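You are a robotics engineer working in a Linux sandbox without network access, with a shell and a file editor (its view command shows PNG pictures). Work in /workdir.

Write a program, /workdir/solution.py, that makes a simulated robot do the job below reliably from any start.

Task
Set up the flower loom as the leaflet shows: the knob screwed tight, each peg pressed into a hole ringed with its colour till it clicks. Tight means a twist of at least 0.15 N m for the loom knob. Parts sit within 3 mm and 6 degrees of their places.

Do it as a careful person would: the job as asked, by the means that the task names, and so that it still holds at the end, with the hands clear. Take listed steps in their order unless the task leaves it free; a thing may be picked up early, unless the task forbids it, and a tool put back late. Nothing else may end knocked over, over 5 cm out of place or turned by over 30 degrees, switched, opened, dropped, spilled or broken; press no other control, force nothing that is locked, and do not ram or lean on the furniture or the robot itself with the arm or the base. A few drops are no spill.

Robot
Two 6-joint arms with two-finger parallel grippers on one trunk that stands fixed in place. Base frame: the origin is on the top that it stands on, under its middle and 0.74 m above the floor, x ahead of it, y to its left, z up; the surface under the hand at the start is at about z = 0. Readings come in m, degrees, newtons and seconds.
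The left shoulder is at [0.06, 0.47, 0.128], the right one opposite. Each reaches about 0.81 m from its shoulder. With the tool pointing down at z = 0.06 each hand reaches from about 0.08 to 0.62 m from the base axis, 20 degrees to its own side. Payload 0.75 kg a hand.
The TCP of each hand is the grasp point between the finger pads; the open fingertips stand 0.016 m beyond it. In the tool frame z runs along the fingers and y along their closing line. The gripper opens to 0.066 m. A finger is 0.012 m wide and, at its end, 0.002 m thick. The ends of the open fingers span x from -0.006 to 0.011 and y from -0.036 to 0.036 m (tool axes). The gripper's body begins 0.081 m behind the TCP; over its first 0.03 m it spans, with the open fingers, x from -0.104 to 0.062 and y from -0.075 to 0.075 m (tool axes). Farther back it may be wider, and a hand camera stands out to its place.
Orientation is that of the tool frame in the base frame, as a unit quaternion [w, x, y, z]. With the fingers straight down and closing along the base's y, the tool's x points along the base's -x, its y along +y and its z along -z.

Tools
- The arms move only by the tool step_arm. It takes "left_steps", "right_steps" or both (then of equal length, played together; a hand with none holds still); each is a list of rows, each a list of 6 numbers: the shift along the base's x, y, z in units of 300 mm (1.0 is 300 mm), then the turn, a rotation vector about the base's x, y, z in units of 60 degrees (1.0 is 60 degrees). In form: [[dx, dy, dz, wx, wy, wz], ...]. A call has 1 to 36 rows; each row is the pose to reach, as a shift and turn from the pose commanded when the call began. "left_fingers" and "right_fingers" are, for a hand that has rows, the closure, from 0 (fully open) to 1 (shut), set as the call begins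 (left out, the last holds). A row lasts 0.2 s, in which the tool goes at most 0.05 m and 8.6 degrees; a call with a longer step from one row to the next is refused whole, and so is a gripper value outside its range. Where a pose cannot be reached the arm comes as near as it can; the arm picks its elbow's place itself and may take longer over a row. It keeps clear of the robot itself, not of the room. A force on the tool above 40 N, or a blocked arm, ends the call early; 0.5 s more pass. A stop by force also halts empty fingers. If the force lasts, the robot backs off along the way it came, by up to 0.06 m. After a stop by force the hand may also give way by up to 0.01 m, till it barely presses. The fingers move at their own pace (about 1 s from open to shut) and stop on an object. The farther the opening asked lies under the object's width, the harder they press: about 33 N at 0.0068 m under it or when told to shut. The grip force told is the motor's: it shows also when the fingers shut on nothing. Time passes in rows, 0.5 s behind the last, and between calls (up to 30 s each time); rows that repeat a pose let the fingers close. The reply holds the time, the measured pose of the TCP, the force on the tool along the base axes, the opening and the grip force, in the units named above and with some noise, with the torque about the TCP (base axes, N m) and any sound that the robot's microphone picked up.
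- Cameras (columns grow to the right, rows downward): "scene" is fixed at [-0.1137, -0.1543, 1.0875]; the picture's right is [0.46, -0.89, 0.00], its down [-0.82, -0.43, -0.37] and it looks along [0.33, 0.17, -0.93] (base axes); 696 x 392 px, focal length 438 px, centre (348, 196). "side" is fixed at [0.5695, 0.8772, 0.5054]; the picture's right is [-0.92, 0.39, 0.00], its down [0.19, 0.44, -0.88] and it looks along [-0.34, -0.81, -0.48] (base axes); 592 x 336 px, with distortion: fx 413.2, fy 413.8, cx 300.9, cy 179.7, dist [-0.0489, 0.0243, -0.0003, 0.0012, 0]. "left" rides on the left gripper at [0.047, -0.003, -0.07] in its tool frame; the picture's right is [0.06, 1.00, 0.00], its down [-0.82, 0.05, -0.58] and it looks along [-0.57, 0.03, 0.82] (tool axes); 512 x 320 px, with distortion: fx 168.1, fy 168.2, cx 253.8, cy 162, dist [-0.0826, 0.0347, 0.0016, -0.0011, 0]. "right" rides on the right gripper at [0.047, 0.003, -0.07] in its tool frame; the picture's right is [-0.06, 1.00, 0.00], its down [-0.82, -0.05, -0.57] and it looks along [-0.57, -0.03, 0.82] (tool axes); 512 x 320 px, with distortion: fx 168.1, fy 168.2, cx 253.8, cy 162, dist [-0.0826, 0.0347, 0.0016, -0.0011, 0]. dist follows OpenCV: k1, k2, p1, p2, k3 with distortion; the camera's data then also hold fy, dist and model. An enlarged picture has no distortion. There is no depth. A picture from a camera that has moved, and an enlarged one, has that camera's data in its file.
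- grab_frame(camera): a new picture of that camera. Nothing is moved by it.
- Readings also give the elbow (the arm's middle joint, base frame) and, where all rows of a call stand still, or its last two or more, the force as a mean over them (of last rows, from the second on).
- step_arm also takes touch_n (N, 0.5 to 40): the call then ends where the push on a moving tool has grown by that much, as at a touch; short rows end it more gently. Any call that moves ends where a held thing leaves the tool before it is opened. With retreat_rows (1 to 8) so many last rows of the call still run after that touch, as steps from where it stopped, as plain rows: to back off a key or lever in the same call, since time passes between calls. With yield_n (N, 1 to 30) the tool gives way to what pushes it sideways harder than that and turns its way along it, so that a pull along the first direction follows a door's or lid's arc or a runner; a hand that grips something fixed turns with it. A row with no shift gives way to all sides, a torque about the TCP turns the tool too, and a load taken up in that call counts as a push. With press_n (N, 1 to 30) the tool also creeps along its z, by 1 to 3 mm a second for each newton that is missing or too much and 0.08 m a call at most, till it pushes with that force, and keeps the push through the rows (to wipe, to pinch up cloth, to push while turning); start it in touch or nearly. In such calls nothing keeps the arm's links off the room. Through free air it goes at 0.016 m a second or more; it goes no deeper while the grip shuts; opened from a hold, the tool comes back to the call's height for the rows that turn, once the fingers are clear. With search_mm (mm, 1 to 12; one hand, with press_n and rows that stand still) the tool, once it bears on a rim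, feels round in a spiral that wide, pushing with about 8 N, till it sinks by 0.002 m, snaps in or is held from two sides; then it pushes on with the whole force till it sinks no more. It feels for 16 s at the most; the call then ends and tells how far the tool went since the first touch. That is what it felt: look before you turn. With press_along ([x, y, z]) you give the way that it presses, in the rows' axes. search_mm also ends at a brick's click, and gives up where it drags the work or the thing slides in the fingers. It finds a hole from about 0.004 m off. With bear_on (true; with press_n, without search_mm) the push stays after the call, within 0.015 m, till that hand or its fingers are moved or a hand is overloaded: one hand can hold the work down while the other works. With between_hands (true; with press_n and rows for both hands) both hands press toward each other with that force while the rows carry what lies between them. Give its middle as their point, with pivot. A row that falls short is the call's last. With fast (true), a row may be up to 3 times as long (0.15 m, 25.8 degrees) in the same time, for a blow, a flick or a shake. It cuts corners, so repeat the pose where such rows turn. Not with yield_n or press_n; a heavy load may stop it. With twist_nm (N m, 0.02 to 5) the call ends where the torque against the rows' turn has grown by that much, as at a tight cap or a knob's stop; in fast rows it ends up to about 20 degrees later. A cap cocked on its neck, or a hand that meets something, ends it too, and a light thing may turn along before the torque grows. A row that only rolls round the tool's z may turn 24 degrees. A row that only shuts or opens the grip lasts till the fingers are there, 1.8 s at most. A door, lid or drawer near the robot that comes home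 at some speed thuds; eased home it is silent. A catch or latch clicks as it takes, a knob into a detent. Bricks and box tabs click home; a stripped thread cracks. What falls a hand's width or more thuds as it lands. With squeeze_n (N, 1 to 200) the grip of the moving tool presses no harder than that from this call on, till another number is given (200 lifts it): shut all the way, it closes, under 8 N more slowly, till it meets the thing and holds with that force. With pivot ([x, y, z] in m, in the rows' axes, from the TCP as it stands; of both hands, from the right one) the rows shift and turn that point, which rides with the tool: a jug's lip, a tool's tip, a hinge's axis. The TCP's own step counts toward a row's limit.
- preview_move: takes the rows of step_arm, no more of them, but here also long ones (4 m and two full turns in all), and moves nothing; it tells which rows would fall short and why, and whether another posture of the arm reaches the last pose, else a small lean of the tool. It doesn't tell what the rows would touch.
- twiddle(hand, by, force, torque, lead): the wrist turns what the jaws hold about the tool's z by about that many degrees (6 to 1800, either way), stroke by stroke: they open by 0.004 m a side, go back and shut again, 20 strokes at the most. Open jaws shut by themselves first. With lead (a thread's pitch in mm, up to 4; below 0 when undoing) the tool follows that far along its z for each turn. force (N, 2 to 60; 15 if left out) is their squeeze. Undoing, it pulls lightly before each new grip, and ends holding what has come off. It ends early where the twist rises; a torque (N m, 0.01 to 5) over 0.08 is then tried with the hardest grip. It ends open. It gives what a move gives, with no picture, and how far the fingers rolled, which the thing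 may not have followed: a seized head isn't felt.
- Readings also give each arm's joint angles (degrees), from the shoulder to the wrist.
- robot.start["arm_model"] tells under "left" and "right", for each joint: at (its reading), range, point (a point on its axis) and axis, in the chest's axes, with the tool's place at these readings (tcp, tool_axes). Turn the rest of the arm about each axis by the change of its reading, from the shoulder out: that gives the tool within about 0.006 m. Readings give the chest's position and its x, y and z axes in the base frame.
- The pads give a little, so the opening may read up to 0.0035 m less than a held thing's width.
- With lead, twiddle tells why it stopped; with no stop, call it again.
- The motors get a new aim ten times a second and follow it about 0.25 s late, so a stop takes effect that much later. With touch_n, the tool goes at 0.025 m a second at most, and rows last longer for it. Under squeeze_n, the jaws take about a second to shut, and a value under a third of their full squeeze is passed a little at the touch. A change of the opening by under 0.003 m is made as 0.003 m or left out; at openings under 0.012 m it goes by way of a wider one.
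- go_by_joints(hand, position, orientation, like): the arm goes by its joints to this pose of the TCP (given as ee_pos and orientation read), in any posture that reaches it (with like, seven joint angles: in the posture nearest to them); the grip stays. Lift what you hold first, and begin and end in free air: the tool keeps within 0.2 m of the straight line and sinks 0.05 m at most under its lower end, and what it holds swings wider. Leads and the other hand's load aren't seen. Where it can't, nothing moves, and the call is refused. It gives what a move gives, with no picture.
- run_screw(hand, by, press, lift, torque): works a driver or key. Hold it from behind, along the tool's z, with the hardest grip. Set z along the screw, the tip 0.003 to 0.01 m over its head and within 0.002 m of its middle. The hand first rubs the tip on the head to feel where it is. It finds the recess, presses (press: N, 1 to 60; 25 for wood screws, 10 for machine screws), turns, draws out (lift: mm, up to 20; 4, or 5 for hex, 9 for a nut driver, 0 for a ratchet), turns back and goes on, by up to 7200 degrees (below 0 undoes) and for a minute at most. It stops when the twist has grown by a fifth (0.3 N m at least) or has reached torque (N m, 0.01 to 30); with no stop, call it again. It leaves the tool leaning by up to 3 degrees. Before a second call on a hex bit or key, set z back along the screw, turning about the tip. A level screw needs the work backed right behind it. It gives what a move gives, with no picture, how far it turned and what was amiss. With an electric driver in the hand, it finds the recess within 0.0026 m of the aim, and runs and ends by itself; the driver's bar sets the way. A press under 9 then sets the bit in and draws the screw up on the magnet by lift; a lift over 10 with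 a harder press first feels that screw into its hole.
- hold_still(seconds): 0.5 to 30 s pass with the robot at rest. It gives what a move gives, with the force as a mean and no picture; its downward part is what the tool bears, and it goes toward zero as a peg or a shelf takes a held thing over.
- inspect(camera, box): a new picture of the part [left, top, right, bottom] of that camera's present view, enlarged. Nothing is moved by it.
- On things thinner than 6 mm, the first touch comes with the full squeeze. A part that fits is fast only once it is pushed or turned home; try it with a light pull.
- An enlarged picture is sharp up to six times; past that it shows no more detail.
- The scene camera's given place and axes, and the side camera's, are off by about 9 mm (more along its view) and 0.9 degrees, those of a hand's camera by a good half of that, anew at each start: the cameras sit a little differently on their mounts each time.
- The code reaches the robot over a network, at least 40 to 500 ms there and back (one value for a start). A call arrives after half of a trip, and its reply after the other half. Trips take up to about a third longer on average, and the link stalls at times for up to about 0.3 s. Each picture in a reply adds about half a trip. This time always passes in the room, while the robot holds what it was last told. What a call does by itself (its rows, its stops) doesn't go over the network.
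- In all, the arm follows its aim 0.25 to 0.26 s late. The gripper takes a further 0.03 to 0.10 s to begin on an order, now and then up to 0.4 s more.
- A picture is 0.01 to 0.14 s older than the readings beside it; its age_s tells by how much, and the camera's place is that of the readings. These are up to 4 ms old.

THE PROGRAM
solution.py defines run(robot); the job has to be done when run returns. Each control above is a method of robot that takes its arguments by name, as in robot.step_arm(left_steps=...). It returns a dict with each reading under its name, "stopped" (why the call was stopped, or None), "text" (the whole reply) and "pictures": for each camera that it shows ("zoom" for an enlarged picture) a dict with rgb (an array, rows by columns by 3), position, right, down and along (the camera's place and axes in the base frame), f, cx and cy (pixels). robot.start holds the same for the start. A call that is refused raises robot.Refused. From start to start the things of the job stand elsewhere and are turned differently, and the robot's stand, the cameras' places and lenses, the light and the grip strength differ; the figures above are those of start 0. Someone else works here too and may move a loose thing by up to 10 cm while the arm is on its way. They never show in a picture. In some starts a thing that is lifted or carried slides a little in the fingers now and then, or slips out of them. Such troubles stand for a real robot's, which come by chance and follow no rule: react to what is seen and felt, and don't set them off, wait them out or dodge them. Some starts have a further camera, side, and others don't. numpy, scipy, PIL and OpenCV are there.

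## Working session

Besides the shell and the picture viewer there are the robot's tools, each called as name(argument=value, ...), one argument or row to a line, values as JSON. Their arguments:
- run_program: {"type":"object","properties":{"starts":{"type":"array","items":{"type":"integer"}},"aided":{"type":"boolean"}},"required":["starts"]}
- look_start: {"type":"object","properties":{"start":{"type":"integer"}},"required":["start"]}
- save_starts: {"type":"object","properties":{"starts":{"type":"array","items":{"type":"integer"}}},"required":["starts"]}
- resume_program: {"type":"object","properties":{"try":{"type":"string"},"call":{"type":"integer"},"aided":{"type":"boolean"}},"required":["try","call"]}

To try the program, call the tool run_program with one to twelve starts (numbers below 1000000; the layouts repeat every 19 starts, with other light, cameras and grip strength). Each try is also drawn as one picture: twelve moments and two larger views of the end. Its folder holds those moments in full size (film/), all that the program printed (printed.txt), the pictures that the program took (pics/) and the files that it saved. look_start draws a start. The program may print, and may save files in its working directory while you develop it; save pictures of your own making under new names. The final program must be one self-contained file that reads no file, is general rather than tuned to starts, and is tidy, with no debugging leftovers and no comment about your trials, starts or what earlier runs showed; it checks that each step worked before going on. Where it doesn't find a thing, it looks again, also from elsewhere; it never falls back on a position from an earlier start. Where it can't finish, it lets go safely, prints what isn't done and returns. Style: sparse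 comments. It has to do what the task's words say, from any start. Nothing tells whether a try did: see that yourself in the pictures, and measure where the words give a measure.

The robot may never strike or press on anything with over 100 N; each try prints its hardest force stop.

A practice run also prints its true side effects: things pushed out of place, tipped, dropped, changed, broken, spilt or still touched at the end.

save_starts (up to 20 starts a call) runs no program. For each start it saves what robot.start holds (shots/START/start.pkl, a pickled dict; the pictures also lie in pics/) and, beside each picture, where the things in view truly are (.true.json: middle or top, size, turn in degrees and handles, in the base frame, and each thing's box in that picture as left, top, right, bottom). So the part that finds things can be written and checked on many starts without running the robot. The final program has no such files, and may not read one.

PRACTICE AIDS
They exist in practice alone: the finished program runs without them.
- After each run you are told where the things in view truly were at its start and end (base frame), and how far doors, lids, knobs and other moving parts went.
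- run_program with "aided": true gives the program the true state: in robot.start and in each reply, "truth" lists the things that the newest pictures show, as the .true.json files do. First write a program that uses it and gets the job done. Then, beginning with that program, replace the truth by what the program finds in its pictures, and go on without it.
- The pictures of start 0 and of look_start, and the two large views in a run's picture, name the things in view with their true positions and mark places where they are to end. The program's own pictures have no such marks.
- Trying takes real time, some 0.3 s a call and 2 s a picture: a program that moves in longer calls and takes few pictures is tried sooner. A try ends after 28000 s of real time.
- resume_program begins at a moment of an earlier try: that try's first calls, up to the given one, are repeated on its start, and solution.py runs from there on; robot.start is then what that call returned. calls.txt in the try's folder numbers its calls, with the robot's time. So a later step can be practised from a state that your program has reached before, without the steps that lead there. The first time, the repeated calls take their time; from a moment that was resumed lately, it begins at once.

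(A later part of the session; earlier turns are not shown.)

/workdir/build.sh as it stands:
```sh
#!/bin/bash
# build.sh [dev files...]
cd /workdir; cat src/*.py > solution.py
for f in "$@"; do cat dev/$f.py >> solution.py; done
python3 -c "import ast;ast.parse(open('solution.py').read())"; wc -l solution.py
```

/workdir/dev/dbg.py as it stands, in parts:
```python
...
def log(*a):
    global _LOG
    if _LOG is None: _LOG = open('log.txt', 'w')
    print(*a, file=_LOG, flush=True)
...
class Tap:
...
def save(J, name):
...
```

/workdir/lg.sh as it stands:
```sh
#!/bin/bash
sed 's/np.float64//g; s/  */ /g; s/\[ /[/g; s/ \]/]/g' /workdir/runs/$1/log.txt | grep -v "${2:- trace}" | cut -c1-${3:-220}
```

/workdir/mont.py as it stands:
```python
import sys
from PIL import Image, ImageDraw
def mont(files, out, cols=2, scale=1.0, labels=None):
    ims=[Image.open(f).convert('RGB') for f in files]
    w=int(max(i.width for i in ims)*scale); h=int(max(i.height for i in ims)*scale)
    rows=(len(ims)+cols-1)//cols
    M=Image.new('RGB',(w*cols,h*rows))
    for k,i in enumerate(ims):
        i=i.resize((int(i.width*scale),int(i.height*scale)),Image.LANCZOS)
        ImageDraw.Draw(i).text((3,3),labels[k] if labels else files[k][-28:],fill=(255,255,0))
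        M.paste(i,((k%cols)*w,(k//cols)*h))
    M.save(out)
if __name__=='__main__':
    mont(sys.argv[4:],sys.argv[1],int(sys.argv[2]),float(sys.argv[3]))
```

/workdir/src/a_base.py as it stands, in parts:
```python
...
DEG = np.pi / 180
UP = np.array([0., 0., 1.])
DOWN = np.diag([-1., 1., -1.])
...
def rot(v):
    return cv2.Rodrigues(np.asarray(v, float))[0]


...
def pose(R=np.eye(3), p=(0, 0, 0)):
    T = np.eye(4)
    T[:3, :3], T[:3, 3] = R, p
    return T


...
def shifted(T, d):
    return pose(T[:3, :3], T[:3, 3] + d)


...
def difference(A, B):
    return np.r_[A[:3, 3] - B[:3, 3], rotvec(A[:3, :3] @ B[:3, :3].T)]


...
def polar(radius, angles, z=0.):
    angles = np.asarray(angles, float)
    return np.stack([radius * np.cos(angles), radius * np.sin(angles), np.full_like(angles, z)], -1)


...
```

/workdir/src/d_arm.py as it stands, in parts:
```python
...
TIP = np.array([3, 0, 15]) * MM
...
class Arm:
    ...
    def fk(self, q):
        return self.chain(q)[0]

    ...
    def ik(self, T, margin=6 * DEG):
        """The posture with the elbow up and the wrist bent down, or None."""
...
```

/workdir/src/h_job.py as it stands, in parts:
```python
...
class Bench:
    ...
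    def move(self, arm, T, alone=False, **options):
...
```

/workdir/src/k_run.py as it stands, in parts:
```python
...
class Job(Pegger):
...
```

```bash
cd /workdir && ./lg.sh 024_start1 " trace\|follow\|taker sees\|saved\|studied" 180 | awk '($1>2097 && $1<3700)' | head -90; for s in 2; do echo == $s; ./lg.sh 024_start$s " trace\|follow\|saved\|studied" 180 | awk '($1>330 && $1<1200) || /Error|File/' | head -120; done
```

```text
2097.4 take peg [-0.7 -0.2 -6.3] width 11.3 [-0.7 -0.2 -6.3]
2107.0 pegs red [104.7 317.3 6.8] [74.2 67. 2.6] before 1
2107.0 plan shaft 24.0 (4, 0.13703866742979898) tool z [2. 1.8 -100.]
2113.7 hover [0.1 1.1 -0.7] [74.5 66.7 0.]
2121.7 take peg [-0. 1.3 -4.] width 23.6 [-0. 1.3 -4.]
2134.3 pegs red [260.9 306.8 13.5] [-18.9 -98.2 -1.4] before 1
2134.3 plan shaft 13.0 ((-2.3504177312303387), 1.0435678025054542) tool z [0.3 1.4 -100.]
2142.1 hover [-0.3 -3.7 -0.7] [-19. -98.1 -4.1]
2150.1 take peg [-1.1 -0.2 -5.8] width 11.8 [-1.1 -0.2 -5.8]
2160.2 pegs red [104.8 317.2 6.7] [74.3 66.9 1.9] before 1
2160.2 plan shaft 24.0 (4, 1.084442025375795) tool z [15.3 -14.2 -97.8]
2166.4 hover [0.3 0.8 -0.5] [74.7 66.5 -0.1]
2173.3 take peg [0.6 -0.4 -27.8] width 24.2 [0.6 -0.4 -27.8]
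2186.5 pegs red [261.2 304.1 12.6] [-18.3 -98.3 -2.4] before 1
2186.5 plan shaft 13.0 ((-2.290801354868052), 1.4471142573439957) tool z [0.4 2.4 -100.]
2193.9 hover [-0.1 -0.8 -0.5] [-18.6 -98.2 -4.3]
2211.8 take peg [0.1 0.2 -5.9] width 11.0 [0.1 0.2 -5.9]
2221.9 FAILED Missed('a red peg is not where it should be')
2329.2 pegs yellow [249.1 -188.9 15.1] [-99. 11. 8.7] before 1
2329.2 stock [0, 3, 4, 4] [287.4 30. 66.9]
2329.2 STEP press in red peg 2
2338.6 pegs red [192.8 -290.1 6.1] [25.4 96.7 1.] teal [141.2 -259.7 7.2] [68.7 72.6 -0.4] before 2
2338.6 plan shaft 24.0 (4, 0.0) tool z [0.2 0.9 -100.]
2343.5 hover [0.2 0.6 -0.1] [25.5 96.7 -0.8]
2351.6 take peg [-0.6 -0.9 -1.] width 7.8 [-0.6 4. -0.6]
2360.2 peg in hand right [24.2 -3.8 11.1] [-100. -1. 0.] -> [24.5 -0.2 12.] [-100. 0.4 -2.3]
2382.1 take peg [-2.2 0.9 -0.6] width 10.7 [-3.6 1.3 -0.2]
2385.8 peg in hand left [6.6 -1.2 7.7] [27. -0.6 96.3] -> [5.7 0.2 7.3] [27.9 -0.6 96.]
2392.6 FAILED Missed('a red peg is not where it should be')
2512.5 pegs yellow [248.2 -191.4 12.7] [-98.3 15. 11.] before 1
2512.5 stock [0, 3, 4, 4] [287.4 29.8 67.2]
2512.5 STEP press in red peg 2
2521.0 pegs red [136.2 123.7 5.7] [-4.7 99.9 2.1] before 1
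2521.0 plan shaft 24.0 (4, 0.0) tool z [-0.1 2.1 -100.]
2528.0 hover [-0.3 1. -0.8] [-4.4 99.9 -0.7]
2545.0 take peg [-3.9 0.8 -0.8] width 7.7 [-4.4 1.1 -0.1]
2552.4 peg in hand left [27.9 -1.5 10.6] [-100. 1.6 -0.1] -> [23.7 0.4 9.4] [-99.9 -0.8 3.3]
2567.1 take peg [-1.2 -0.2 -0.8] width 10.7 [-0.8 -0.5 -0.1]
2571.1 peg in hand right [3.8 0.5 7.6] [26. 0. 96.6] -> [4.1 -0.1 7.8] [25.7 0.9 96.6]
2581.4 peg in hand right [4.1 -0.1 7.8] [25.7 0.9 96.6] -> [3.9 -0.1 8.2] [25.9 0.8 96.6]
2589.1 set_on 3.0 [-0.2 0.4 5.4] [-0.3 1.6 5.7] 
2591.3 press 7 [-0. -1.1 -1.2] [3.9 4.2 13.2] 10.7 heard: snap
2591.3 seated disc 7 True [-0.2 -1. -1.2]
2596.3 STEP press in red peg 3
2603.8 pegs red [104.6 316.9 6.5] [74.3 66.9 1.5] before 1
2603.8 plan shaft 24.0 (4, 0.608784660506361) tool z [20.3 18.3 -96.2]
2610.1 hover [0.2 1.1 -0.3] [74.6 66.6 -0.6]
2629.7 take peg [-0.9 6.6 -2.2] width 7.7 [-1.6 7.5 -1.1]
2640.3 FAILED Missed('a red peg is not where it should be')
2751.1 pegs yellow [248.7 -189.1 15.2] [-97.7 15.7 14.4] before 1
2751.1 stock [0, 2, 4, 4] [287.2 29.7 67.1]
2751.1 STEP press in red peg 3
2758.9 pegs red [162.1 123.2 4.9] [83.3 55.2 -1.5] before 1
2758.9 plan ends 60.0 (4, 3.0) tool z [-1.2 -0.8 -100.]
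2763.9 hover [0.3 -0.1 -0.5] [83.5 55.1 -1.3]
2784.8 take peg [2.6 1.2 -0.5] width 46.8 [1.9 6.7 -0.3]
2807.0 pegs red [167.1 144.9 5.5] [98. 19.5 -4.] before 1
2815.9 pegs red [166.7 145.3 5.1] [97.5 20.4 -8.7] teal [142.6 -254.9 6.8] [62.1 78.1 5.9] yellow [248.7 -191.7 12.9] [-97.6 19.6 9.7] before 3
2824.5 pegs red [166.8 144.8 4.7] [98.1 19.4 -2.5] before 1
2824.5 plan shaft 18.0 (4, 0.0) tool z [-2.5 -0.5 -100.]
2830.1 hover [0.6 0.6 -0.3] [98. 19.8 -3.]
2849.8 take peg [-0.8 3.3 -0.8] width 7.8 [-0.7 2.7 -0.8]
2856.5 peg in hand left [24.2 -2.7 11.2] [-100. -0.1 0.3] -> [24.6 0.5 9.9] [-100. -1.2 1.1]
2870.8 take peg [1.9 -1.2 0.5] width 10.4 [0.4 -0.4 0.4]
2874.7 peg in hand right [2.6 0.3 7.1] [25.7 0.5 96.6] -> [2.8 -0.3 6.8] [25.6 1.2 96.7]
2885.4 peg in hand right [2.8 -0.3 6.8] [25.6 1.2 96.7] -> [4. -0. 5.1] [23.5 0.1 97.2]
2893.3 set_on 3.0 [0.3 2. 6.4] [2. 5.6 9.1] 
2895.6 press 7 [0.7 0.7 5.8] [1.9 4.7 17.3] 10.4 
2897.7 press 12 [-0.6 -3. -6.] [1. 3.8 14.3] 8.2 heard: snap
2897.7 seated disc 5 True [-0.6 -2.1 -5.9]
2902.7 STEP press in red peg 4
2913.3 pegs red [260.9 304.5 13.] [-18.8 -98.2 -0.7] teal [197.7 239.7 7.3] [-25.6 -96.7 -2.] before 2
2913.3 plan shaft 14.0 ((-2.896941491043128), 0.504833948010186) tool z [0.1 0.7 -100.]
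2920.4 hover [-0.1 -0.6 -0.5] [-19. -98.1 -2.9]
2936.9 STOPPED step_arm stopped in row 4 (left hand): the force on the tool passed its limit at 52 N (the readings are from after the stop); the commanded pose is now the measured 
2936.9 FAILED Stopped('the left arm was stopped: stopped in row 4 (left hand): the force on the tool passed its limit at 52 N (the readings are from after the stop); the commanded 
3041.9 pegs yellow [248.1 -191.5 13.5] [-99.3 -5.1 -10.7] before 2
3166.8 pegs yellow [248.4 -191.5 12.8] [-99.8 5.3 2.2] before 2
3166.8 stock [0, 1, 3, 4] [287.1 30.2 66.2]
3166.8 STEP press in red peg 4
3175.6 pegs red [256.9 304.5 12.4] [-17.2 -98.5 -2.3] before 1
3175.6 plan shaft 14.0 ((-2.122481883047606), 1.2734216382146402) tool z [0.4 2.2 -100.]
3182.9 hover [-0.1 -0.7 -0.2] [-17.1 -98.5 -3.4]
3190.6 take peg [-1.4 0.3 -4.9] width 12.1 [-1.4 0.3 -4.9]
3201.3 pegs red [255.8 305.4 12.4] [-16.6 -98.6 -1.9] before 1
3201.3 plan shaft 13.0 ((-2.088935588161953), 1.613004192853298) tool z [-4. -23.7 -97.1]
3209.6 hover [0.2 -0.2 0.2] [-16.5 -98.6 -1.6]
3218.3 take peg [-2.5 1.3 -3.6] width 7.7 [-2.2 1.5 -0.9]
3227.6 peg in hand left [24.1 -2. 7.5] [-96.4 -0.6 26.5] -> [23.2 0.3 8.3] [-96.4 -0.3 26.4]
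3243.5 take peg [-0.6 1.3 0.6] width 10.7 [-2.7 -0.4 0.5]
== 2
 332.2 set_on -3.0 [0.6 0.2 -1.8] [1.2 5. 8.7] 
 337.0 STEP screw the knob tight
 357.4 stroke 1 27.5 [-0.5 -0.4 -2.1] 0.01
 370.9 stroke 2 27.5 [-0.1 -1.1 -4.5] 0.06
 383.9 stroke 3 27.2 [-0.8 2. -1.7] 0.06
 395.9 stroke 4 27.5 [-0.4 2.6 1.2] 0.1
 409.1 stroke 5 27.5 [-0.1 -0.6 2.] 0.05
 422.3 stroke 6 27.5 [-0. -0.9 2.7] 0.01
 435.6 stroke 7 27.5 [-0.3 1.5 0.4] 0.0
 447.6 stroke 8 27.2 [-0.1 2. -0.7] 0.06
 459.7 stroke 9 27.5 [0.2 1.2 -1.7] 0.05
 468.2 wrench [0. 0. 2.1 3.3 1.3 5.] 
 483.1 STOPPED step_arm stopped in row 19 (right hand): the held thing left the tool; the commanded pose is now the measured one
 515.5 stroke 11 27.5 [-1.2 -0.1 -3.7] 0.04
 534.5 wrench [0. 0. -4. 6.1 15. 13.9 15.1 13.9 20. 13.2 17.9 17.8 15.1 13.9] 
 549.7 stroke 12 27.5 [1.5 -1.4 1.4] 0.08
 568.5 wrench [0. 0. 6.8 2.2 7.1 14. 17. 17.1 16.8 20.8 23.5 21.3 20.4 19.4] 
 578.7 STEP press in purple peg 1
 586.0 pegs purple [320.6 -416.2 13.2] [79.3 60.9 -0.5] yellow [348.7 -400. 13.] [74.5 -66.7 -1.9] before 2
 586.0 plan shaft 24.0 (4, 0.0) tool z [-0.4 -0.3 -100.]
 590.0 hover [0.2 -0.3 -0.] [79.4 60.7 -2.9]
 597.0 take peg [-1.3 0. -0.3] width 7.8 [-0.6 0.1 1.]
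 606.4 peg in hand right [24.1 -0. 9.5] [-100. -0.3 -0.2] -> [23.5 0.3 12.3] [-99.9 -0.2 -4.]
 611.1 taker sees [-2.6 -0.2 1.3] [2.3 1.7 100.]
 613.8 taker sees [-0.3 0.1 0.4] [0.4 0.1 100.]
 619.1 take peg [-0. 0.4 0.] width 10.5 [-0.3 0.4 0.1]
 622.7 peg in hand left [3.3 -0.4 7.4] [25.6 -0.2 96.7] -> [3.9 0.5 5.8] [24. -0.5 97.1]
 628.1 peg in hand left [3.9 0.5 5.8] [24. -0.5 97.1] -> [2.8 0.4 7.6] [25.8 -0.2 96.6]
 632.1 set_on 3.0 [0.3 -1.6 5.7] [-0.5 -2. 6.3] 
 634.2 press 7 [-0.1 1.5 -1.3] [-1.9 3.8 10.8] 10.5 heard: snap
 634.2 seated disc 2 True [-0. -0.1 -1.3]
 638.9 STEP press in purple peg 2
 646.5 pegs purple [120.5 160.8 4.7] [0.8 100. 1.] before 1
 646.5 plan shaft 24.0 (4, 0.0) tool z [0. 1. -100.]
 657.9 hover [-0.3 0.8 0.1] [0.8 100. -1.7]
 667.7 take peg [-1. 0.1 0.6] width 8.2 [-0.9 -2. 0.4]
 675.6 peg in hand left [24.4 2. 10.2] [-100. -0. -0.2] -> [24.5 0.8 9.9] [-100. -1.7 -0.1]
 681.7 taker sees [-0.6 1. 4.6] [0.5 -0.5 100.]
 684.4 taker sees [1.7 -0.2 -2.2] [-1.6 -0.1 100.]
 689.9 take peg [0.9 -0.4 -0.1] width 10.5 [0.5 -0.6 0.2]
 693.1 peg in hand right [2.5 0.6 7.3] [26.2 0.1 96.5] -> [1.8 0.2 7.3] [26.3 1. 96.5]
 698.7 peg in hand right [1.8 0.2 7.3] [26.3 1. 96.5] -> [1. 0.2 8.4] [27.8 0.3 96.1]
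 705.8 set_on 3.0 [0.3 1.1 4.8] [-0.2 -0.2 7.] 
 707.8 press 7 [-0.4 -0.7 -1.6] [0.6 -0.5 10.3] 10.5 heard: snap
 707.8 seated disc 4 True [-0.3 0.1 -1.6]
 712.3 STEP press in purple peg 3
 718.7 pegs purple [152.5 -251.9 5.2] [91.3 40.7 -1.4] teal [194.7 -293.2 5.7] [-24. 97.1 0.3] before 2
 718.7 plan shaft 24.0 (4, 0.0) tool z [-1.3 -0.6 -100.]
 723.1 hover [-0. -0.1 0.] [91.3 40.6 -2.4]
 730.0 take peg [-0.7 0.3 -0.5] width 7.5 [-0.6 0.1 -0.2]
 737.1 peg in hand right [24. -0.1 10.6] [-100. -0.2 0.2] -> [23.6 0.3 12.4] [-99.9 -0.1 -3.8]
 743.3 taker sees [-2.6 0.1 -0.6] [1.9 2.1 100.]
 746.0 taker sees [0.2 0.1 -0.3] [-0.4 -0. 100.]
 751.4 take peg [0.2 0.3 -0.1] width 10.5 [-0.4 0.5 0.4]
 754.8 peg in hand left [3.4 -0.5 7.1] [25.7 -0.4 96.6] -> [2.5 0.5 7.8] [25.5 -0.9 96.7]
 760.8 peg in hand left [2.5 0.5 7.8] [25.5 -0.9 96.7] -> [2.5 0.5 8.2] [24.7 -0.7 96.9]
 767.9 set_on 3.0 [1.2 -1.6 6.2] [-0.1 0.7 7.2] 
 770.0 press 7 [0.2 -0.6 4.8] [0.3 -0.3 16.3] 10.5 
 772.0 press 12 [-1.3 2.1 -2.7] [2.6 -2.2 15.6] 10.5 heard: snap
 772.0 seated disc 0 True [-0.3 1.2 -2.7]
 776.5 STEP press in purple peg 4
 782.7 pegs purple [467.2 154.1 5.6] [-100. -2.1 1.] before 1
 782.7 plan shaft 24.0 (4, 1.23) tool z [-1.4 20.8 -97.8]
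 789.6 hover [-0.5 -0.1 -0.3] [-100. -1.4 -2.2]
 800.9 take peg [0.2 -0.3 -1.3] width 7.5 [2.1 -2.3 -1.8]
 812.6 peg in hand left [21.4 2.4 13.8] [-100. -0.5 -0.2] -> [21.8 0.7 14.3] [-100. -0.8 0.5]
 818.7 taker sees [0.3 2. 4.1] [-0.7 -0.7 100.]
 821.4 taker sees [0.9 0.2 -1.3] [-0.7 -0.4 100.]
 826.9 take peg [3.3 0.6 0.9] width 10.5 [2.4 0.1 1.6]
 830.5 peg in hand right [0.7 -0.1 5.9] [25.6 -0.2 96.7] -> [-0.2 0.1 5.9] [25.5 0.6 96.7]
 836.7 peg in hand right [-0.2 0.1 5.9] [25.5 0.6 96.7] -> [-0.9 0.2 6.9] [26.5 0.3 96.4]
 843.6 set_on 3.0 [0.4 0.9 3.7] [0.1 0.6 4.5] 
 845.7 press 7 [-0.8 -0.5 -0.6] [1.5 0.8 11.9] 8.5 
 847.6 press 12 [-1.5 -1.4 -2.] [1.6 3.7 14.] 8.5 
 849.5 press 17 [-2.2 -1.9 -3.9] [5.9 8.7 16.8] 8.2 
 851.4 press 22 [-2.8 -2.9 -5.5] [1. 1.5 18.1] 7.8 
 851.4 seated disc 6 False [-3.2 -2.9 -5.5]
 852.9 STOPPED step_arm stopped in row 2 (right hand): the held thing left the tool; the commanded pose is now the measured one
 852.9 FAILED Stopped('the right arm was stopped: stopped in row 2 (right hand): the held thing left the tool; the commanded pose is now the measured one')
 945.3 pegs before 5
1064.8 pegs before 4
1064.8 stock [0, 3, 2, 3] [314.2 -22.6 65.8]
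1064.8 STEP press in purple peg 4
1064.8 FAILED Failed('no loose purple peg was found that can be taken')
1154.9 pegs before 5
```

```bash
cd /workdir && for s in 3 4; do echo == $s; ./lg.sh 024_start$s " trace\|follow\|saved\|studied\|taker\|stroke\|hover" 170 | awk '($1>330 && $1<1250) || /Error|File/' | head -100; done
```

```text
== 3
 334.8 seat [-0.1 -0.4 0.5 0.2 0.1 -0.1]
 334.8 STEP put on the knob
 353.5 knob 3 [302.5 -228.2 13.] [-1.1 -34.4 -93.9] 0.72
 366.9 take knob [0.1 -0.3 1.] width 26.8 [0.3 -0.7 2.1]
 386.7 set_on -3.0 [-1.1 0.6 -0.3] [0.3 1.4 10.7] 
 392.1 STEP screw the knob tight
 453.9 STOPPED step_arm stopped in row 14 (right hand): the held thing left the tool; the commanded pose is now the measured one
 552.8 wrench [0. 0. 0.9 0.9 3.6 1.1] 
 567.0 STOPPED step_arm stopped in row 6 (right hand): the held thing left the tool; the commanded pose is now the measured one
 616.6 wrench [0. 0. 9.8 8.6 18.5 22.6 25. 26.9 25.6 6.9 10. 18.1 20.6 13.4] 
 618.8 STOPPED step_arm stopped in row 3 (right hand): the held thing left the tool; the commanded pose is now the measured one
 671.3 wrench [0. 0. 0.5 11.2 16.1 20.7 22.3 20.4 27.1 20.6 29. 21.6 18.1 18.6] 
 683.0 STEP press in purple peg 1
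 690.4 pegs purple [249.9 216.2 32.1] [0.4 0.2 -100.] yellow [276.7 214.6 12.7] [-11.4 -99.3 -0.7] before 2
 690.4 plan head 26.0 (4, 0.0) tool z [-25.5 0.1 -96.7]
 705.6 take peg [-0.6 -0.2 0.4] width 10.4 [-0.5 -0.6 1.8]
 707.9 peg in hand left [3.4 0.5 5.7] [26.6 0.3 96.4] -> [4.7 0.3 5.5] [25.9 3.1 96.5]
 720.1 peg in hand left [4.7 0.3 5.5] [25.9 3.1 96.5] -> [3.6 0.1 6.9] [28.5 3.1 95.8]
 725.0 set_on 3.0 [0.8 -1.2 6.8] [0.2 -1.1 6.7] 
 727.3 press 7 [0.9 1. 2.4] [1.9 -3.8 12.2] 10.4 
 729.4 press 12 [0.4 2.3 -0.7] [1.8 -7.5 16.4] 10.4 
 731.5 press 17 [-0.8 5.5 -8.5] [2.1 -9.5 13.3] 8.0 heard: snap
 731.5 seated disc 0 True [-0. 6.2 -8.4]
 737.5 STEP press in purple peg 2
 743.8 pegs purple [262.4 -373.1 11.8] [-14.4 -99. 0.3] before 1
 743.8 plan shaft 13.0 (1.3999999999999995, 1.89) tool z [-41.9 5.8 -90.6]
 761.1 take peg [-0.2 1. -2.] width 7.6 [0.4 1.3 -1.5]
 768.8 peg in hand right [23.1 -2. 13.6] [-100. 0. -0.5] -> [22.9 -0.1 13.8] [-100. -0.6 -3.]
 788.3 take peg [0.9 -0.9 0.1] width 10.4 [0.3 1.5 0.4]
 792.1 peg in hand left [2.7 -1.5 7.1] [25.7 0.4 96.6] -> [1.1 -0.1 10.5] [29.1 0.7 95.7]
 798.9 peg in hand left [1.1 -0.1 10.5] [29.1 0.7 95.7] -> [2.5 0.3 8.2] [26.5 -0.2 96.4]
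 803.6 set_on 3.0 [1.4 -1.4 6.9] [0.3 -1.1 6.8] 
 806.0 press 7 [-0.3 1. -0.7] [1.3 -4.7 14.2] 10.6 heard: snap
 806.0 seated disc 2 True [1.1 -0.1 -0.7]
 811.9 STEP press in purple peg 3
 818.9 pegs purple [131.7 203.4 5.7] [-50.8 86.1 0.1] teal [86.4 188.7 5.8] [-0.6 100. 1.1] before 2
 818.9 plan shaft 24.0 (4, 0.0) tool z [-0.1 0.1 -100.]
 835.6 take peg [-0.4 -0.5 -0.2] width 7.8 [-0.4 -0.4 -0.3]
 850.8 peg in hand left [23.9 0.4 10.8] [-100. -0.2 -0.] -> [25.1 0.5 9.5] [-99.9 0.1 3.5]
 866.9 take peg [2.1 -0.4 1.] width 10.4 [1. -0.1 1.4]
 870.7 peg in hand right [2. 0.1 6.1] [25.6 -0.1 96.7] -> [0.8 -0.4 6.9] [26.3 0.8 96.5]
 877.3 peg in hand right [0.8 -0.4 6.9] [26.3 0.8 96.5] -> [0.5 -0.6 7.1] [26.9 1.1 96.3]
 882.2 set_on 3.0 [0.3 1.1 5.] [0.5 1. 7.7] 
 884.6 press 7 [-0.4 -0.6 -1.1] [2.4 3.3 13.3] 10.4 heard: snap
 884.6 seated disc 4 True [0. 0.3 -1.1]
 889.7 STEP press in purple peg 4
 897.4 pegs purple [82.9 -306.7 5.4] [-61. -79.3 -1.1] before 1
 897.4 plan shaft 24.0 (4, 0.0) tool z [0.7 0.9 -100.]
 913.1 take peg [0.6 0.3 -0.7] width 7.8 [1. -1.7 -0.8]
 926.8 peg in hand right [22.5 1.5 11.3] [-100. 0.5 -0.3] -> [22.3 -0. 11.5] [-100. -0.6 -3.]
 946.3 take peg [0.3 0.6 -0.4] width 10.6 [-0.7 1. 0.1]
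 950.3 peg in hand left [3.7 -1. 7.4] [26. -0.1 96.5] -> [3.3 -0.1 7.9] [27.3 -0.2 96.2]
 956.5 peg in hand left [3.3 -0.1 7.9] [27.3 -0.2 96.2] -> [4.7 0.3 5.6] [24.1 -0.8 97.]
 961.4 set_on 3.0 [1.2 -1. 7.2] [0.7 -1.9 6.9] 
 963.8 press 7 [0.3 -0.1 2.8] [2.8 -3.5 14.8] 10.6 
 965.9 press 12 [-0.8 1.3 -0.9] [2.6 -5.9 15.8] 10.6 heard: snap
 965.9 seated disc 6 True [0.4 0.8 -0.9]
 971.0 STEP press in red peg 1
 979.2 pegs red [231.1 346. 12.7] [25.5 96.7 2.6] red [169.9 300.3 5.9] [-45.7 -88.9 -0.9] teal [255.1 377.4 12.] [99.8 6.2 -0.2] before 3
 979.2 plan shaft 13.0 ((-2.5658725546187746), 0.13999999999999999) tool z [0.7 2.5 -100.]
 994.4 STOPPED step_arm stopped in row 5 (left hand): the force on the tool passed its limit at 48 N (the readings are from after the stop); the commanded pose is now the
 994.4 FAILED Stopped('the left arm was stopped: stopped in row 5 (left hand): the force on the tool passed its limit at 48 N (the readings are from after the stop); the 
1111.7 FAILED Failed('the ring is not where it was')
1214.9 FAILED Failed('the ring is not where it was')
== 4
 340.3 take disc [0.2 -1.3 0.3] width 28.8 [0.3 -1.7 0.7]
 342.5 in hand [0.9 -0.8 -0. 0.4 -0.1 0.1]
 346.8 in hand [-0. 0. 0. -0. 0. 0.]
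 348.7 in hand [0. 0. -0. -0. 0. -0.]
 352.1 set_on 23.0 [-0.7 0.2 20.5] [3.3 5.1 2.2] 
 353.7 set_on 16.0 [0.1 0.6 16.3] [-0.6 0. 3.4] 
 355.2 set_on 9.0 [0.1 0.2 11.2] [1.8 3.7 9.2] 
 356.8 set_on 2.0 [0.2 0. 2.1] [1. 2.2 3.3] 
 358.4 set_on -4.0 [-0. 0.3 0.] [3.4 4.6 11.1] 
 368.2 seat [-0.5 -0.1 0.6 -0.6 -0.5 0.1]
 368.2 STEP put on the knob
 384.5 knob 3 [306.5 -453.4 14.7] [0.2 39.7 -91.8] 0.89
 398.2 take knob [-0.4 0.4 0.3] width 26.9 [-0.3 -0. 0.8]
 412.5 set_on -3.0 [0.2 -0.6 3.] [0.3 -0.6 14.4] 
 417.3 set_on -3.0 [0.2 -0.3 -0.] [2.4 2.5 10.] 
 421.7 STEP screw the knob tight
 543.8 wrench [0. 0. 2.4 2. 0.2 2.5] 
 575.0 wrench [0. 0. 13.2 20.8 21.8 27.2 20.5 13.3 16.7 16.1 16.9 24.4 21.1 20.7] 
 584.4 STEP press in purple peg 1
 591.1 pegs purple [474.9 -329.9 11.7] [-82.2 53.7 19.] before 1
 591.1 plan shaft 24.0 (4, 0.0) tool z [-15.9 10.4 -98.2]
 604.9 take peg [1.1 0.2 -2.] width 7.6 [2. -0.1 -1.8]
 617.0 peg in hand right [21.5 -0.1 12.3] [-100. 0.7 -0.1] -> [22.3 0.6 12.2] [-100. 0.2 -0.3]
 631.0 take peg [1.5 0.6 -0.3] width 10.6 [0.5 -0.6 -0.2]
 634.3 peg in hand left [2.4 0.6 7.7] [26.1 -0.3 96.5] -> [1. -0. 10.1] [29. 0.1 95.7]
 638.9 peg in hand left [1. -0. 10.1] [29. 0.1 95.7] -> [0.3 -0.1 11.1] [29.6 0.5 95.5]
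 645.2 set_on 3.0 [1.6 -0.7 6.2] [0.8 -2.2 6.8] 
 647.2 press 7 [-0.8 0.9 -1.] [-0.1 -1. 11.9] 10.6 heard: snap
 647.2 seated disc 2 True [0.9 0.6 -1.]
 651.4 STEP press in purple peg 2
 657.0 pegs purple [254.4 193.5 8.8] [23.6 95.1 20.] yellow [301.2 214.6 10.9] [-21.1 -97.8 -0.8] before 2
 657.0 plan shaft 24.0 ((3.6066171059255066), 0.0) tool z [4.8 19.4 -98.]
 671.5 take peg [0.1 -0.8 -3.8] width 7.6 [2.7 1.2 -3.6]
 679.6 peg in hand left [20.8 -1.3 14.2] [-100. 0.5 -0.7] -> [22.4 0.1 12.6] [-100. -0.4 -0.]
 695.1 take peg [1.2 0.1 -0.1] width 10.6 [-1.5 -0.6 0.3]
 698.2 peg in hand right [4.5 0.6 7.2] [26.5 -0.2 96.4] -> [4.3 0.6 7.5] [26.4 0.5 96.5]
 703.1 peg in hand right [4.3 0.6 7.5] [26.4 0.5 96.5] -> [3.3 0.5 9.] [28. 0.3 96.]
 711.8 set_on 3.0 [0.3 1. 6.4] [0.4 0. 8.1] 
 713.8 press 7 [-0.5 -1.2 -1.2] [0. -1.6 8.4] 10.6 heard: snap
 713.8 seated disc 4 True [-0.6 -0.7 -1.2]
 718.0 STEP press in purple peg 3
 726.8 pegs purple [10.5 243.2 3.7] [17.6 98.4 1.] red [32.8 266.7 3.6] [33.3 94.3 -0.] before 2
 726.8 plan ends 60.0 (4, 3.0) tool z [0.2 1. -100.]
 743.5 take peg [-0.3 -1. -1.1] width 46.8 [-0.2 -0.7 -1.1]
 762.4 pegs purple [59.2 219.6 5.2] [100. 0. 1.2] before 1
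 762.4 plan shaft 24.0 (4, 0.0) tool z [1.2 0. -100.]
 778.0 take peg [0.5 0.4 -0.9] width 7.6 [0.5 0.2 -0.9]
 784.5 peg in hand left [23. -0.4 11.5] [-100. 0.9 -0.3] -> [23.1 0.1 12.1] [-100. -0.2 0.2]
 794.8 take peg [0.7 -0.1 0.7] width 10.6 [-0.6 -1.1 1.1]
 798.3 peg in hand right [3.6 1. 6.4] [26.4 0.3 96.5] -> [2.3 0.6 7.9] [27.4 0.3 96.2]
 803.9 peg in hand right [2.3 0.6 7.9] [27.4 0.3 96.2] -> [1.2 0.7 9.6] [29.2 -0.3 95.6]
 807.4 set_on 3.0 [0.6 -0.8 6.] [0.3 0.5 6.9] 
 809.4 press 7 [-0. 0. 1.3] [1.6 1.8 12.2] 10.6 
 811.2 press 12 [-0.5 -0.4 0.5] [1.3 3.3 15.8] 10.6 
 812.9 press 17 [-0.7 -0.5 0.5] [5.7 11.2 22.4] 10.6 
 814.7 press 22 [-0.7 -0.6 0.5] [4. 8.9 23.5] 10.6 
 814.7 seated disc 6 False [-0.2 -1.5 0.5]
 819.2 FAILED Failed('a peg did not click')
 901.4 pegs yellow [361. 212.3 10.4] [27.9 -95.9 5.7] before 4
1010.2 pegs yellow [360.2 217.1 10.3] [-48.2 85.8 17.7] before 3
1010.2 stock [1, 4, 3, 3] [329.9 -24.3 66.9]
1010.2 STEP press in purple peg 3
1018.4 pegs purple [136. -274.4 5.7] [100. -1.3 -1.7] teal [135.2 -218.1 5.3] [-63.9 -76.9 1.8] before 2
1018.4 plan shaft 24.0 (4, 0.0) tool z [-1.7 0. -100.]
1029.5 take peg [-0.5 0.1 -0.5] width 7.6 [-0.7 -2.5 -0.3]
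1035.9 peg in hand right [24.3 2.3 10.9] [-100. 0.5 -0.4] -> [23.8 0.6 11.1] [-100. 0.2 -1.9]
1048.6 take peg [1.3 0.8 1.1] width 10.6 [1.1 0.7 0.9]
1051.9 peg in hand left [1.9 -0.7 6.6] [25.5 0.1 96.7] -> [1. -0.1 7.1] [26.8 0.4 96.3]
1057.4 peg in hand left [1. -0.1 7.1] [26.8 0.4 96.3] -> [1.5 -0. 8.1] [26.8 0.3 96.3]
1061.0 set_on 3.0 [-0.4 -0.6 7.3] [0.6 -1.3 8.] 
1062.9 press 7 [-0.3 0.6 0.4] [2.1 -3. 12.2] 10.6 heard: snap
1062.9 seated disc 0 True [-0.8 0.1 0.4]
1067.1 STEP press in purple peg 4
1067.1 FAILED Failed('no loose purple peg was found that can be taken')
1148.5 pegs yellow [351.1 191. 32.5] [17.1 -96.8 18.4] before 4
```

```bash
cd /workdir && for s in 5; do echo == $s; ./lg.sh 024_start$s " trace\|follow\|saved\|studied\|taker\|stroke\|hover\|in hand" 170 | awk '($1>330 && $1<2700) || /Error|File/' | head -140; done
```

```text
== 5
 332.0 knob 3 [415.2 -403.4 14.2] [2.6 41.2 -91.1] 0.88
 345.8 take knob [2.3 -0.6 1.3] width 26.9 [3.3 -0.3 1.]
 360.7 set_on -3.0 [0.5 0.3 -0.8] [3.1 4.4 9.7] 
 365.5 STEP screw the knob tight
 500.9 wrench [0. 0. 9. 1.6 1. 4.1] 
 536.8 wrench [0. 0. 10.9 14.9 15.1 14.8 14.1 17.5 13.5 12.8 11.5 9.5 10.9 7.9] 
 571.3 wrench [0. 0. 13.7 17.7 18.2 20.6 18.5 25.5 23.5 31.4 21.4 21.3 11.5 16.6] 
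 582.3 STEP press in purple peg 1
 590.2 pegs purple [466.1 -337.3 12.9] [99.9 -4.2 -0.5] yellow [480.3 -265.9 13.2] [-92.8 37.1 -1.] before 2
 590.2 plan shaft 24.0 (4, 0.0) tool z [-0.5 0. -100.]
 601.9 take peg [0. -0. -0.1] width 7.7 [-0.8 -1.6 -0.2]
 624.1 take peg [-0.2 -0.2 -0.2] width 10.5 [-0.8 -1.2 -0.1]
 642.0 set_on 3.0 [0.8 -1.6 7.3] [-0.1 0.4 6.] 
 644.3 press 7 [-0.1 -0.2 3.2] [-1.6 2.8 12.7] 10.5 
 646.3 press 12 [-1.5 1.9 -4.1] [2.7 -4.5 12.9] 8.4 heard: snap
 646.3 seated disc 0 True [-0.9 0.9 -4.]
 651.1 STEP press in purple peg 2
 658.9 pegs purple [293.4 414.3 12.4] [-82.5 56.6 0.6] yellow [269.4 395.4 11.9] [15.9 98.7 2.3] before 2
 658.9 plan ends 60.0 (4, 3.0) tool z [-0.5 0.4 -100.]
 672.9 take peg [-0.5 -0.4 0.3] width 46.9 [-0.3 -0.6 0.3]
 694.5 pegs purple [340.3 379.7 11.6] [30.6 95.2 1.7] before 1
 694.5 plan shaft 24.0 (4, 0.0) tool z [0.5 1.6 -100.]
 707.9 take peg [-0.6 -1.1 -0.3] width 7.7 [-0.4 -0.3 -0.1]
 731.1 take peg [1.4 1. -0.] width 10.9 [-0.2 -0.4 0.3]
 745.9 set_on 3.0 [0.2 4.3 9.5] [1.3 2.7 10.4] 
 751.5 set_on 3.0 [2.2 2. 8.8] [1.3 0.2 9.8] 
 757.0 set_on 3.0 [1.2 2.2 8.8] [1.5 4.1 9.8] 
 762.4 set_on 3.0 [2.3 0.8 8.4] [-0.7 1. 8.8] 
 771.0 set_on 3.0 [2.5 3.8 8.1] [-1.3 -1.7 5.9] 
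 776.7 set_on 3.0 [2. 4. 7.4] [3.3 4.9 9.] 
 778.9 press 7 [1.4 2.1 6.] [3.1 6.7 16.1] 10.9 
 780.9 press 12 [-1.3 0. -1.5] [2.9 7.4 15.] 8.0 
 783.0 press 17 [-1.9 -0.5 -1.7] [1.6 2.6 20.3] 7.7 
 785.0 press 22 [-3.1 -2.2 -2.5] [3.9 8.7 26.8] 7.7 
 785.0 seated disc 4 False [-1.6 0.8 -2.5]
 790.2 FAILED Failed('a peg did not click')
 891.3 pegs purple [366.6 -56. 47.2] [-68.7 -72.7 -1.3] teal [279.5 215.4 -5.] [-98.1 4. 19.] before 3
 891.3 stock [3, 4, 4, 4] [344.4 -7.7 67.4]
 891.3 STEP press in purple peg 2
 900.3 pegs purple [366.4 -55.9 47.4] [-68.8 -72.5 -2.8] before 1
 900.3 plan shaft 14.0 ((1.131633782121353), 1.35) tool z [19.6 20.7 -95.8]
 917.0 take peg [-0. -0.7 -1.] width 8.0 [1.5 0.4 -0.8]
 945.1 take peg [-1.2 -0.2 -0.2] width 10.9 [-1.2 -0.9 -0.2]
 964.4 set_on 3.0 [1. -1.2 6.7] [-0.5 -0.6 7.7] 
 966.6 press 7 [-0.6 1.2 -0.9] [-4. 4.2 9.] 10.9 heard: snap
 966.6 seated disc 2 True [0.2 0.2 -0.9]
 971.3 STEP press in purple peg 3
 978.4 pegs purple [90.6 -188.1 5.3] [-89.2 -45.1 2.] teal [156.9 -194.4 5.2] [-47.8 87.9 0.6] before 2
 978.4 plan shaft 24.0 (4, 0.0) tool z [-1.7 -0.9 -100.]
 994.1 take peg [0.5 -0.8 -0.1] width 7.7 [0.9 2.1 -0.2]
1019.0 take peg [-0. -1. 0.1] width 10.5 [-1.8 -0.3 0.1]
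1033.8 set_on 3.0 [1.1 -2. 6.9] [2.8 -3.8 6.7] 
1036.0 press 7 [0.5 -0.5 4.4] [5.5 -5.2 16.9] 10.9 
1038.0 press 12 [-1.9 1.8 -1.8] [0.1 -0.7 15.2] 10.9 heard: snap
1038.0 seated disc 6 True [-1.1 0.4 -1.7]
1042.7 STEP press in purple peg 4
1049.7 pegs purple [162.6 237.2 3.6] [91.2 -40.9 0.3] before 1
1049.7 plan shaft 24.0 (4, 0.0) tool z [0.3 -0.1 -100.]
1061.7 take peg [-0.5 0.2 -0.6] width 7.7 [-1.5 5.5 -0.5]
1090.7 take peg [0.8 -0.8 0.5] width 10.5 [-0.9 -1.2 0.4]
1105.4 set_on 3.0 [0.6 1.1 5.3] [-0.5 -0.2 7.6] 
1107.7 press 7 [0.1 -0.4 -0.7] [2.1 3.2 11.9] 10.5 heard: snap
1107.7 seated disc 4 True [0.5 0.7 -0.7]
1112.5 STEP press in red peg 1
1118.7 pegs red [243.4 -183.3 9.5] [58.4 -78.6 20.] teal [267.9 -217.9 12.] [-19.8 -98. 2.3] before 2
1118.7 plan shaft 24.0 (4, 0.48) tool z [-5. -28.1 -95.8]
1134.6 take peg [0.9 0.7 -1.1] width 7.7 [2.6 -0.5 -1.7]
1157.3 take peg [-0.7 -1.2 -0.3] width 10.5 [-1.4 -0.1 -0.]
1172.0 set_on 3.0 [0.8 -1.1 5.9] [0. 0.5 6.6] 
1174.2 press 7 [-0.7 0.9 -1.] [0.7 -0.7 11.8] 10.5 heard: snap
1174.2 seated disc 1 True [0.1 -0. -1.]
1179.0 STEP press in red peg 2
1188.3 pegs red [189.8 467.9 6.6] [63.7 77.1 -0.2] before 1
1188.3 plan shaft 24.0 (4, 0.0) tool z [-0.1 -0.1 -100.]
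1205.4 take peg [-3.5 -6.6 -38.9] width 23.8 [-3.5 -6.6 -38.9]
1219.6 pegs red [140.4 300.8 4.6] [-68. -72.8 -8.3] before 1
1219.6 plan shaft 24.0 (4, 0.0) tool z [5.7 6.1 -99.7]
1236.7 pegs red [92.8 -282.6 5.8] [20.3 -97.9 1.1] before 1
1236.7 plan shaft 24.0 (4, 0.0) tool z [0.2 -1.1 -100.]
1252.3 take peg [0.4 -0.2 -0.4] width 7.7 [0.6 -0.1 -0.3]
1287.8 take peg [-14. 35.1 -13.2] width 26.9 [-14. 35.1 -13.2]
1291.1 FAILED Missed('the fingers missed the peg')
1404.7 pegs teal [277. 205. 6.9] [-98.7 7.9 14.3] before 1
1535.3 pegs teal [277.4 212.3 1.4] [-94.9 -15. 27.9] before 1
1535.3 stock [0, 3, 4, 4] [343.8 -7. 67.7]
1535.3 STEP press in red peg 2
1543.3 pegs red [189.4 467.7 7.4] [63.3 77.4 2.1] before 1
1543.3 plan shaft 24.0 (4, 0.6573134573021662) tool z [-14.8 14.8 -97.8]
1558.0 pegs red [139.8 300.6 4.9] [-65.1 -75.8 -2.5] teal [117.7 348.9 4.2] [99. 13.9 0.7] before 2
1558.0 plan shaft 24.0 (4, 0.20928970739945313) tool z [1.6 1.9 -100.]
1584.6 STOPPED step_arm stopped in row 1 (left hand): the force on the tool passed its limit at 50 N (the readings are from after the stop); the commanded pose is now the
1584.6 FAILED Stopped('the left arm was stopped: stopped in row 1 (left hand): the force on the tool passed its limit at 50 N (the readings are from after the stop); the 
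1684.4 pegs teal [277.4 213.5 -0.1] [-96.9 -11.5 21.8] before 1
1684.4 stock [0, 3, 4, 4] [344. -6.9 67.6]
1684.4 STEP press in red peg 2
1692.7 pegs red [97.6 338.2 5.7] [-73.4 -67.8 -3.9] teal [116.1 362.3 4.9] [98.9 15. -0.1] before 2
1692.7 plan shaft 18.0 (4, 0.6) tool z [21.8 20.1 -95.5]
1704.4 take peg [0.3 0.1 -9.5] width 17.5 [0.3 0.1 -9.5]
1714.8 pegs red [179.1 -99. 5.3] [30.3 95.3 0.1] before 1
1714.8 plan shaft 24.0 (4, 0.20928970739945313) tool z [0. 0.1 -100.]
1726.3 take peg [-0.2 0.5 -0.5] width 8.0 [-0.4 -7.3 -0.7]
1761.1 take peg [-1.1 0.3 -0.8] width 10.9 [-2.4 -1.2 -1.1]
1780.3 set_on 3.0 [-0.8 0.1 7.] [-3.8 5. 6.4] 
1782.5 press 7 [-0.6 1.1 1.] [0.7 -1.8 10.9] 10.9 heard: snap
1782.5 seated disc 7 True [-1.4 1. 1.]
1787.4 STEP press in red peg 3
1795.5 pegs red [97.5 338.3 4.6] [-74. -67.3 -1.2] teal [115.9 362.6 4.7] [98.8 15.1 0.5] before 2
1795.5 plan shaft 18.0 (4, 1.3659285990699372) tool z [20. 18.2 -96.3]
1811.7 take peg [0.3 -0.9 -10.6] width 17.5 [0.3 -0.9 -10.6]
1825.5 pegs red [189.8 468.2 6.6] [63.7 77.1 -0.5] before 1
1825.5 plan shaft 24.0 (4, 0.13703866742979898) tool z [-0.3 -0.4 -100.]
1841.7 take peg [12.9 -2.6 -61.5] width 23.4 [12.9 -2.6 -61.5]
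1854.5 pegs before 0
1863.5 pegs teal [270.6 207. 7.5] [-98.2 14.7 11.5] yellow [252.3 278.5 22.8] [97.4 0.9 -22.6] before 2
1872.7 pegs teal [273.4 205.5 2.6] [-97.5 17.9 13.2] yellow [252.9 278.1 23.3] [99.2 3.1 -12.4] before 2
1881.5 pegs teal [270.6 207.2 6.3] [-97.9 14.3 14.7] yellow [252.3 278.5 24.8] [99. 1.1 -13.8] before 2
1889.9 pegs teal [273.4 205.3 2.6] [-97.6 17.4 13.1] yellow [252.8 278. 23.1] [99.3 3.2 -11.] before 2
1898.7 pegs teal [274.2 205.8 2.2] [-97. 15.3 18.9] yellow [252.6 278.6 23.3] [98.8 1.3 -15.1] before 2
1907.3 pegs teal [273.4 205.4 2.4] [-97.9 16.9 11.6] yellow [252.9 278.1 23.3] [99.1 3.3 -13.] before 2
1915.9 pegs teal [273.6 205.9 1.] [-98.6 12.5 11.2] yellow [252.4 278.5 23.3] [99.2 2.7 -12.4] before 2
1924.6 pegs teal [273.6 205.2 2.2] [-97.3 17.4 14.9] yellow [252.7 278. 23.1] [99.4 3.3 -10.7] before 2
1933.3 pegs teal [271.8 206.9 5.] [-98.2 14.8 11.5] yellow [252.3 278.5 24.1] [99.2 2.1 -12.5] before 2
1942.0 pegs teal [273.2 205.4 3.2] [-97.3 18.1 14.4] yellow [252.7 277.9 23.1] [99.5 3.5 -9.1] before 2
1950.7 pegs teal [274.2 206. 1.4] [-98.5 13.1 11.3] yellow [252.1 278.7 23.] [98.4 1. -17.8] before 2
1950.7 FAILED Failed('no loose red peg was found that can be taken')
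2050.2 pegs teal [278.7 216.3 -4.6] [-99.7 6.9 4.7] before 1
2050.2 stock [0, 2, 4, 4] [344. -7. 67.7]
2050.2 STEP press in red peg 3
2058.6 pegs red [97.2 338.2 6.1] [-74.6 -66.6 2.2] teal [115.9 362.4 4.7] [98.9 15. 1.1] before 2
2058.6 plan shaft 18.0 (4, 1.2394499538087245) tool z [17.7 15.9 -97.1]
2077.3 take peg [-2.6 -25.9 -67.5] width 18.2 [-2.6 -25.9 -67.5]
2091.2 pegs red [189.8 467.9 7.2] [63.5 77.2 -1.] before 1
2091.2 plan shaft 18.0 (4, 1.1014283612255715) tool z [-17.1 -20.8 -96.3]
2104.9 pegs red [97.1 338. 7.2] [-73.8 -67.3 4.] teal [115.8 362.6 5.2] [98.6 16.4 -2.2] before 2
2104.9 plan shaft 18.0 (4, 1.1764443482726532) tool z [2.8 29.7 -95.4]
2129.4 take peg [-0.9 -87.3 -74.7] width 18.5 [-0.9 -87.3 -74.7]
2141.9 pegs red [189.1 466.7 9.8] [63.7 77. -3.8] before 1
2141.9 plan shaft 18.0 (4, 0.8356658172258921) tool z [-18.4 10.4 -97.7]
2155.7 pegs red [97.1 337.6 6.1] [-74. -67.3 1.3] teal [116.2 362.7 4.] [98.7 16.3 -2.] before 2
2155.7 plan shaft 18.0 (4, 1.3091403783796085) tool z [-14.9 14.5 -97.8]
```

```bash
cd /workdir && cat > pic.py <<'E'
import sys,glob,re,subprocess
# pic.py RUN t0 t1 [cols scale]: montage of the pictures taken between two robot times
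run,t0,t1=sys.argv[1],float(sys.argv[2]),float(sys.argv[3])
import json,os
fs=sorted(glob.glob(f'runs/{run}/pics/*_zoom.png'),key=lambda f:int(os.path.basename(f).split('_')[0]))
ts=[float(l.split()[1]) for l in open(f'runs/{run}/calls.txt') if 'inspect' in l]
if len(ts)!=len(fs): print('counts',len(ts),len(fs))
ts=ts[-len(fs):]
sel=[(t,f) for t,f in zip(ts,fs) if t0<=t<=t1]
print([(t,os.path.basename(f)[:-9]) for t,f in sel])
subprocess.run(['python3','mont.py','v/a.png',sys.argv[4] if len(sys.argv)>4 else '3',sys.argv[5] if len(sys.argv)>5 else '1']+[f for _,f in sel])
E
python3 pic.py 024_start1 1408 1437; cp v/a.png v/b.png;  python3 pic.py 024_start3 972 995; python3 -c "
from PIL import Image
a,b=Image.open('v/b.png'),Image.open('v/a.png');W=Image.new('RGB',(a.width,a.height+b.height));W.paste(a,(0,0));W.paste(b,(0,a.height));W.save('v/a.png')"; grep -n " 14[23][0-9]\.[0-9] s" runs/024_start1/calls.txt; du -sh runs
```

```text
[(1411.6, '748'), (1415.3, '751'), (1424.5, '753')]
[(975.6, '498'), (979.6, '500'), (988.6, '502')]
693:693 1424.2 s step_arm
694:694 1424.5 s inspect
695:695 1426.6 s step_arm
696:696 1428.5 s step_arm
697:697 1429.8 s step_arm
698:698 1431.6 s step_arm
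699:699 1432.8 s step_arm
700:700 1434.7 s step_arm
701:701 1436.2 s step_arm
702:702 1437.6 s step_arm
703:703 1439.9 s step_arm
2.3G	runs
```

View /workdir/v/a.png

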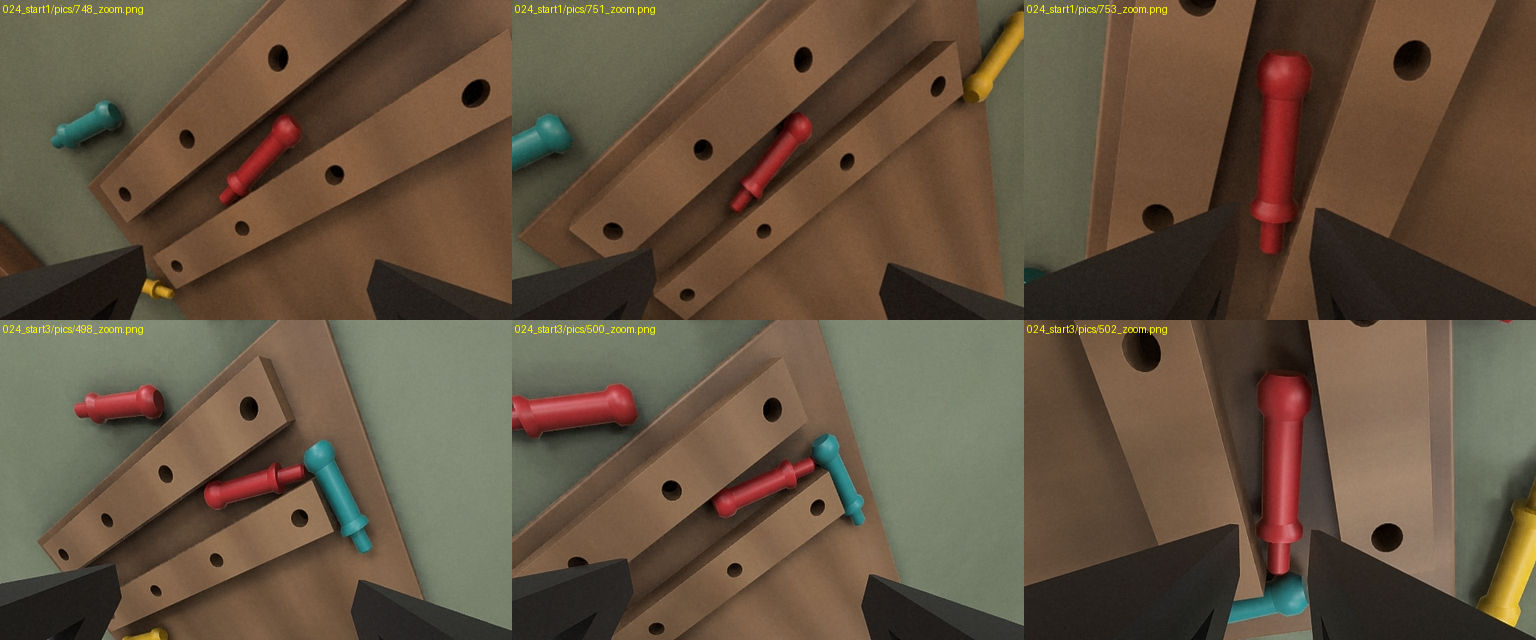

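```bash
cd /workdir && cat > dev/x_prev.py <<'E'
def run(robot):
    robot = Tap(robot); J = Job(robot); arm = J.arms[0]
    log(np.degrees(arm.limits))
    T0 = pose(DOWN, (.3,.3,.15))
    J.move(arm, T0)
    def prev(T):
        before = arm.fk(arm.aim)
        rows = [(difference(P, before) / np.repeat([.3, 60 * DEG], 3)).tolist() for P in (shifted(T, UP*.15), shifted(T, UP*.04), T)]
        return robot.preview_move(left_steps=rows)
    b = -60*DEG
    for r in (.11,.13,.15,.17,.2):
      for lean in (0, 20, 35):
        for yaw in (0, 90, 170):
            R = rot(UP*b) @ rot([0, lean*DEG, 0]) @ rot(UP*yaw*DEG) @ DOWN
            tip = arm.shoulder*[1,1,0] + polar(r, b, .002)
            T = pose(R, tip - R@TIP)
            q = arm.ik(T, 0)
            try: o = prev(T)
            except robot.Refused as e: o = dict(text='REF '+str(e))
            log(r, lean, yaw, None if q is None else np.degrees(q), o['text'].replace('\n',' | '))
    log(o.keys(), {k:v for k,v in o.items() if k not in('pictures','text')})
E
./build.sh dbg x_prev
```

```text
2100 solution.py
```

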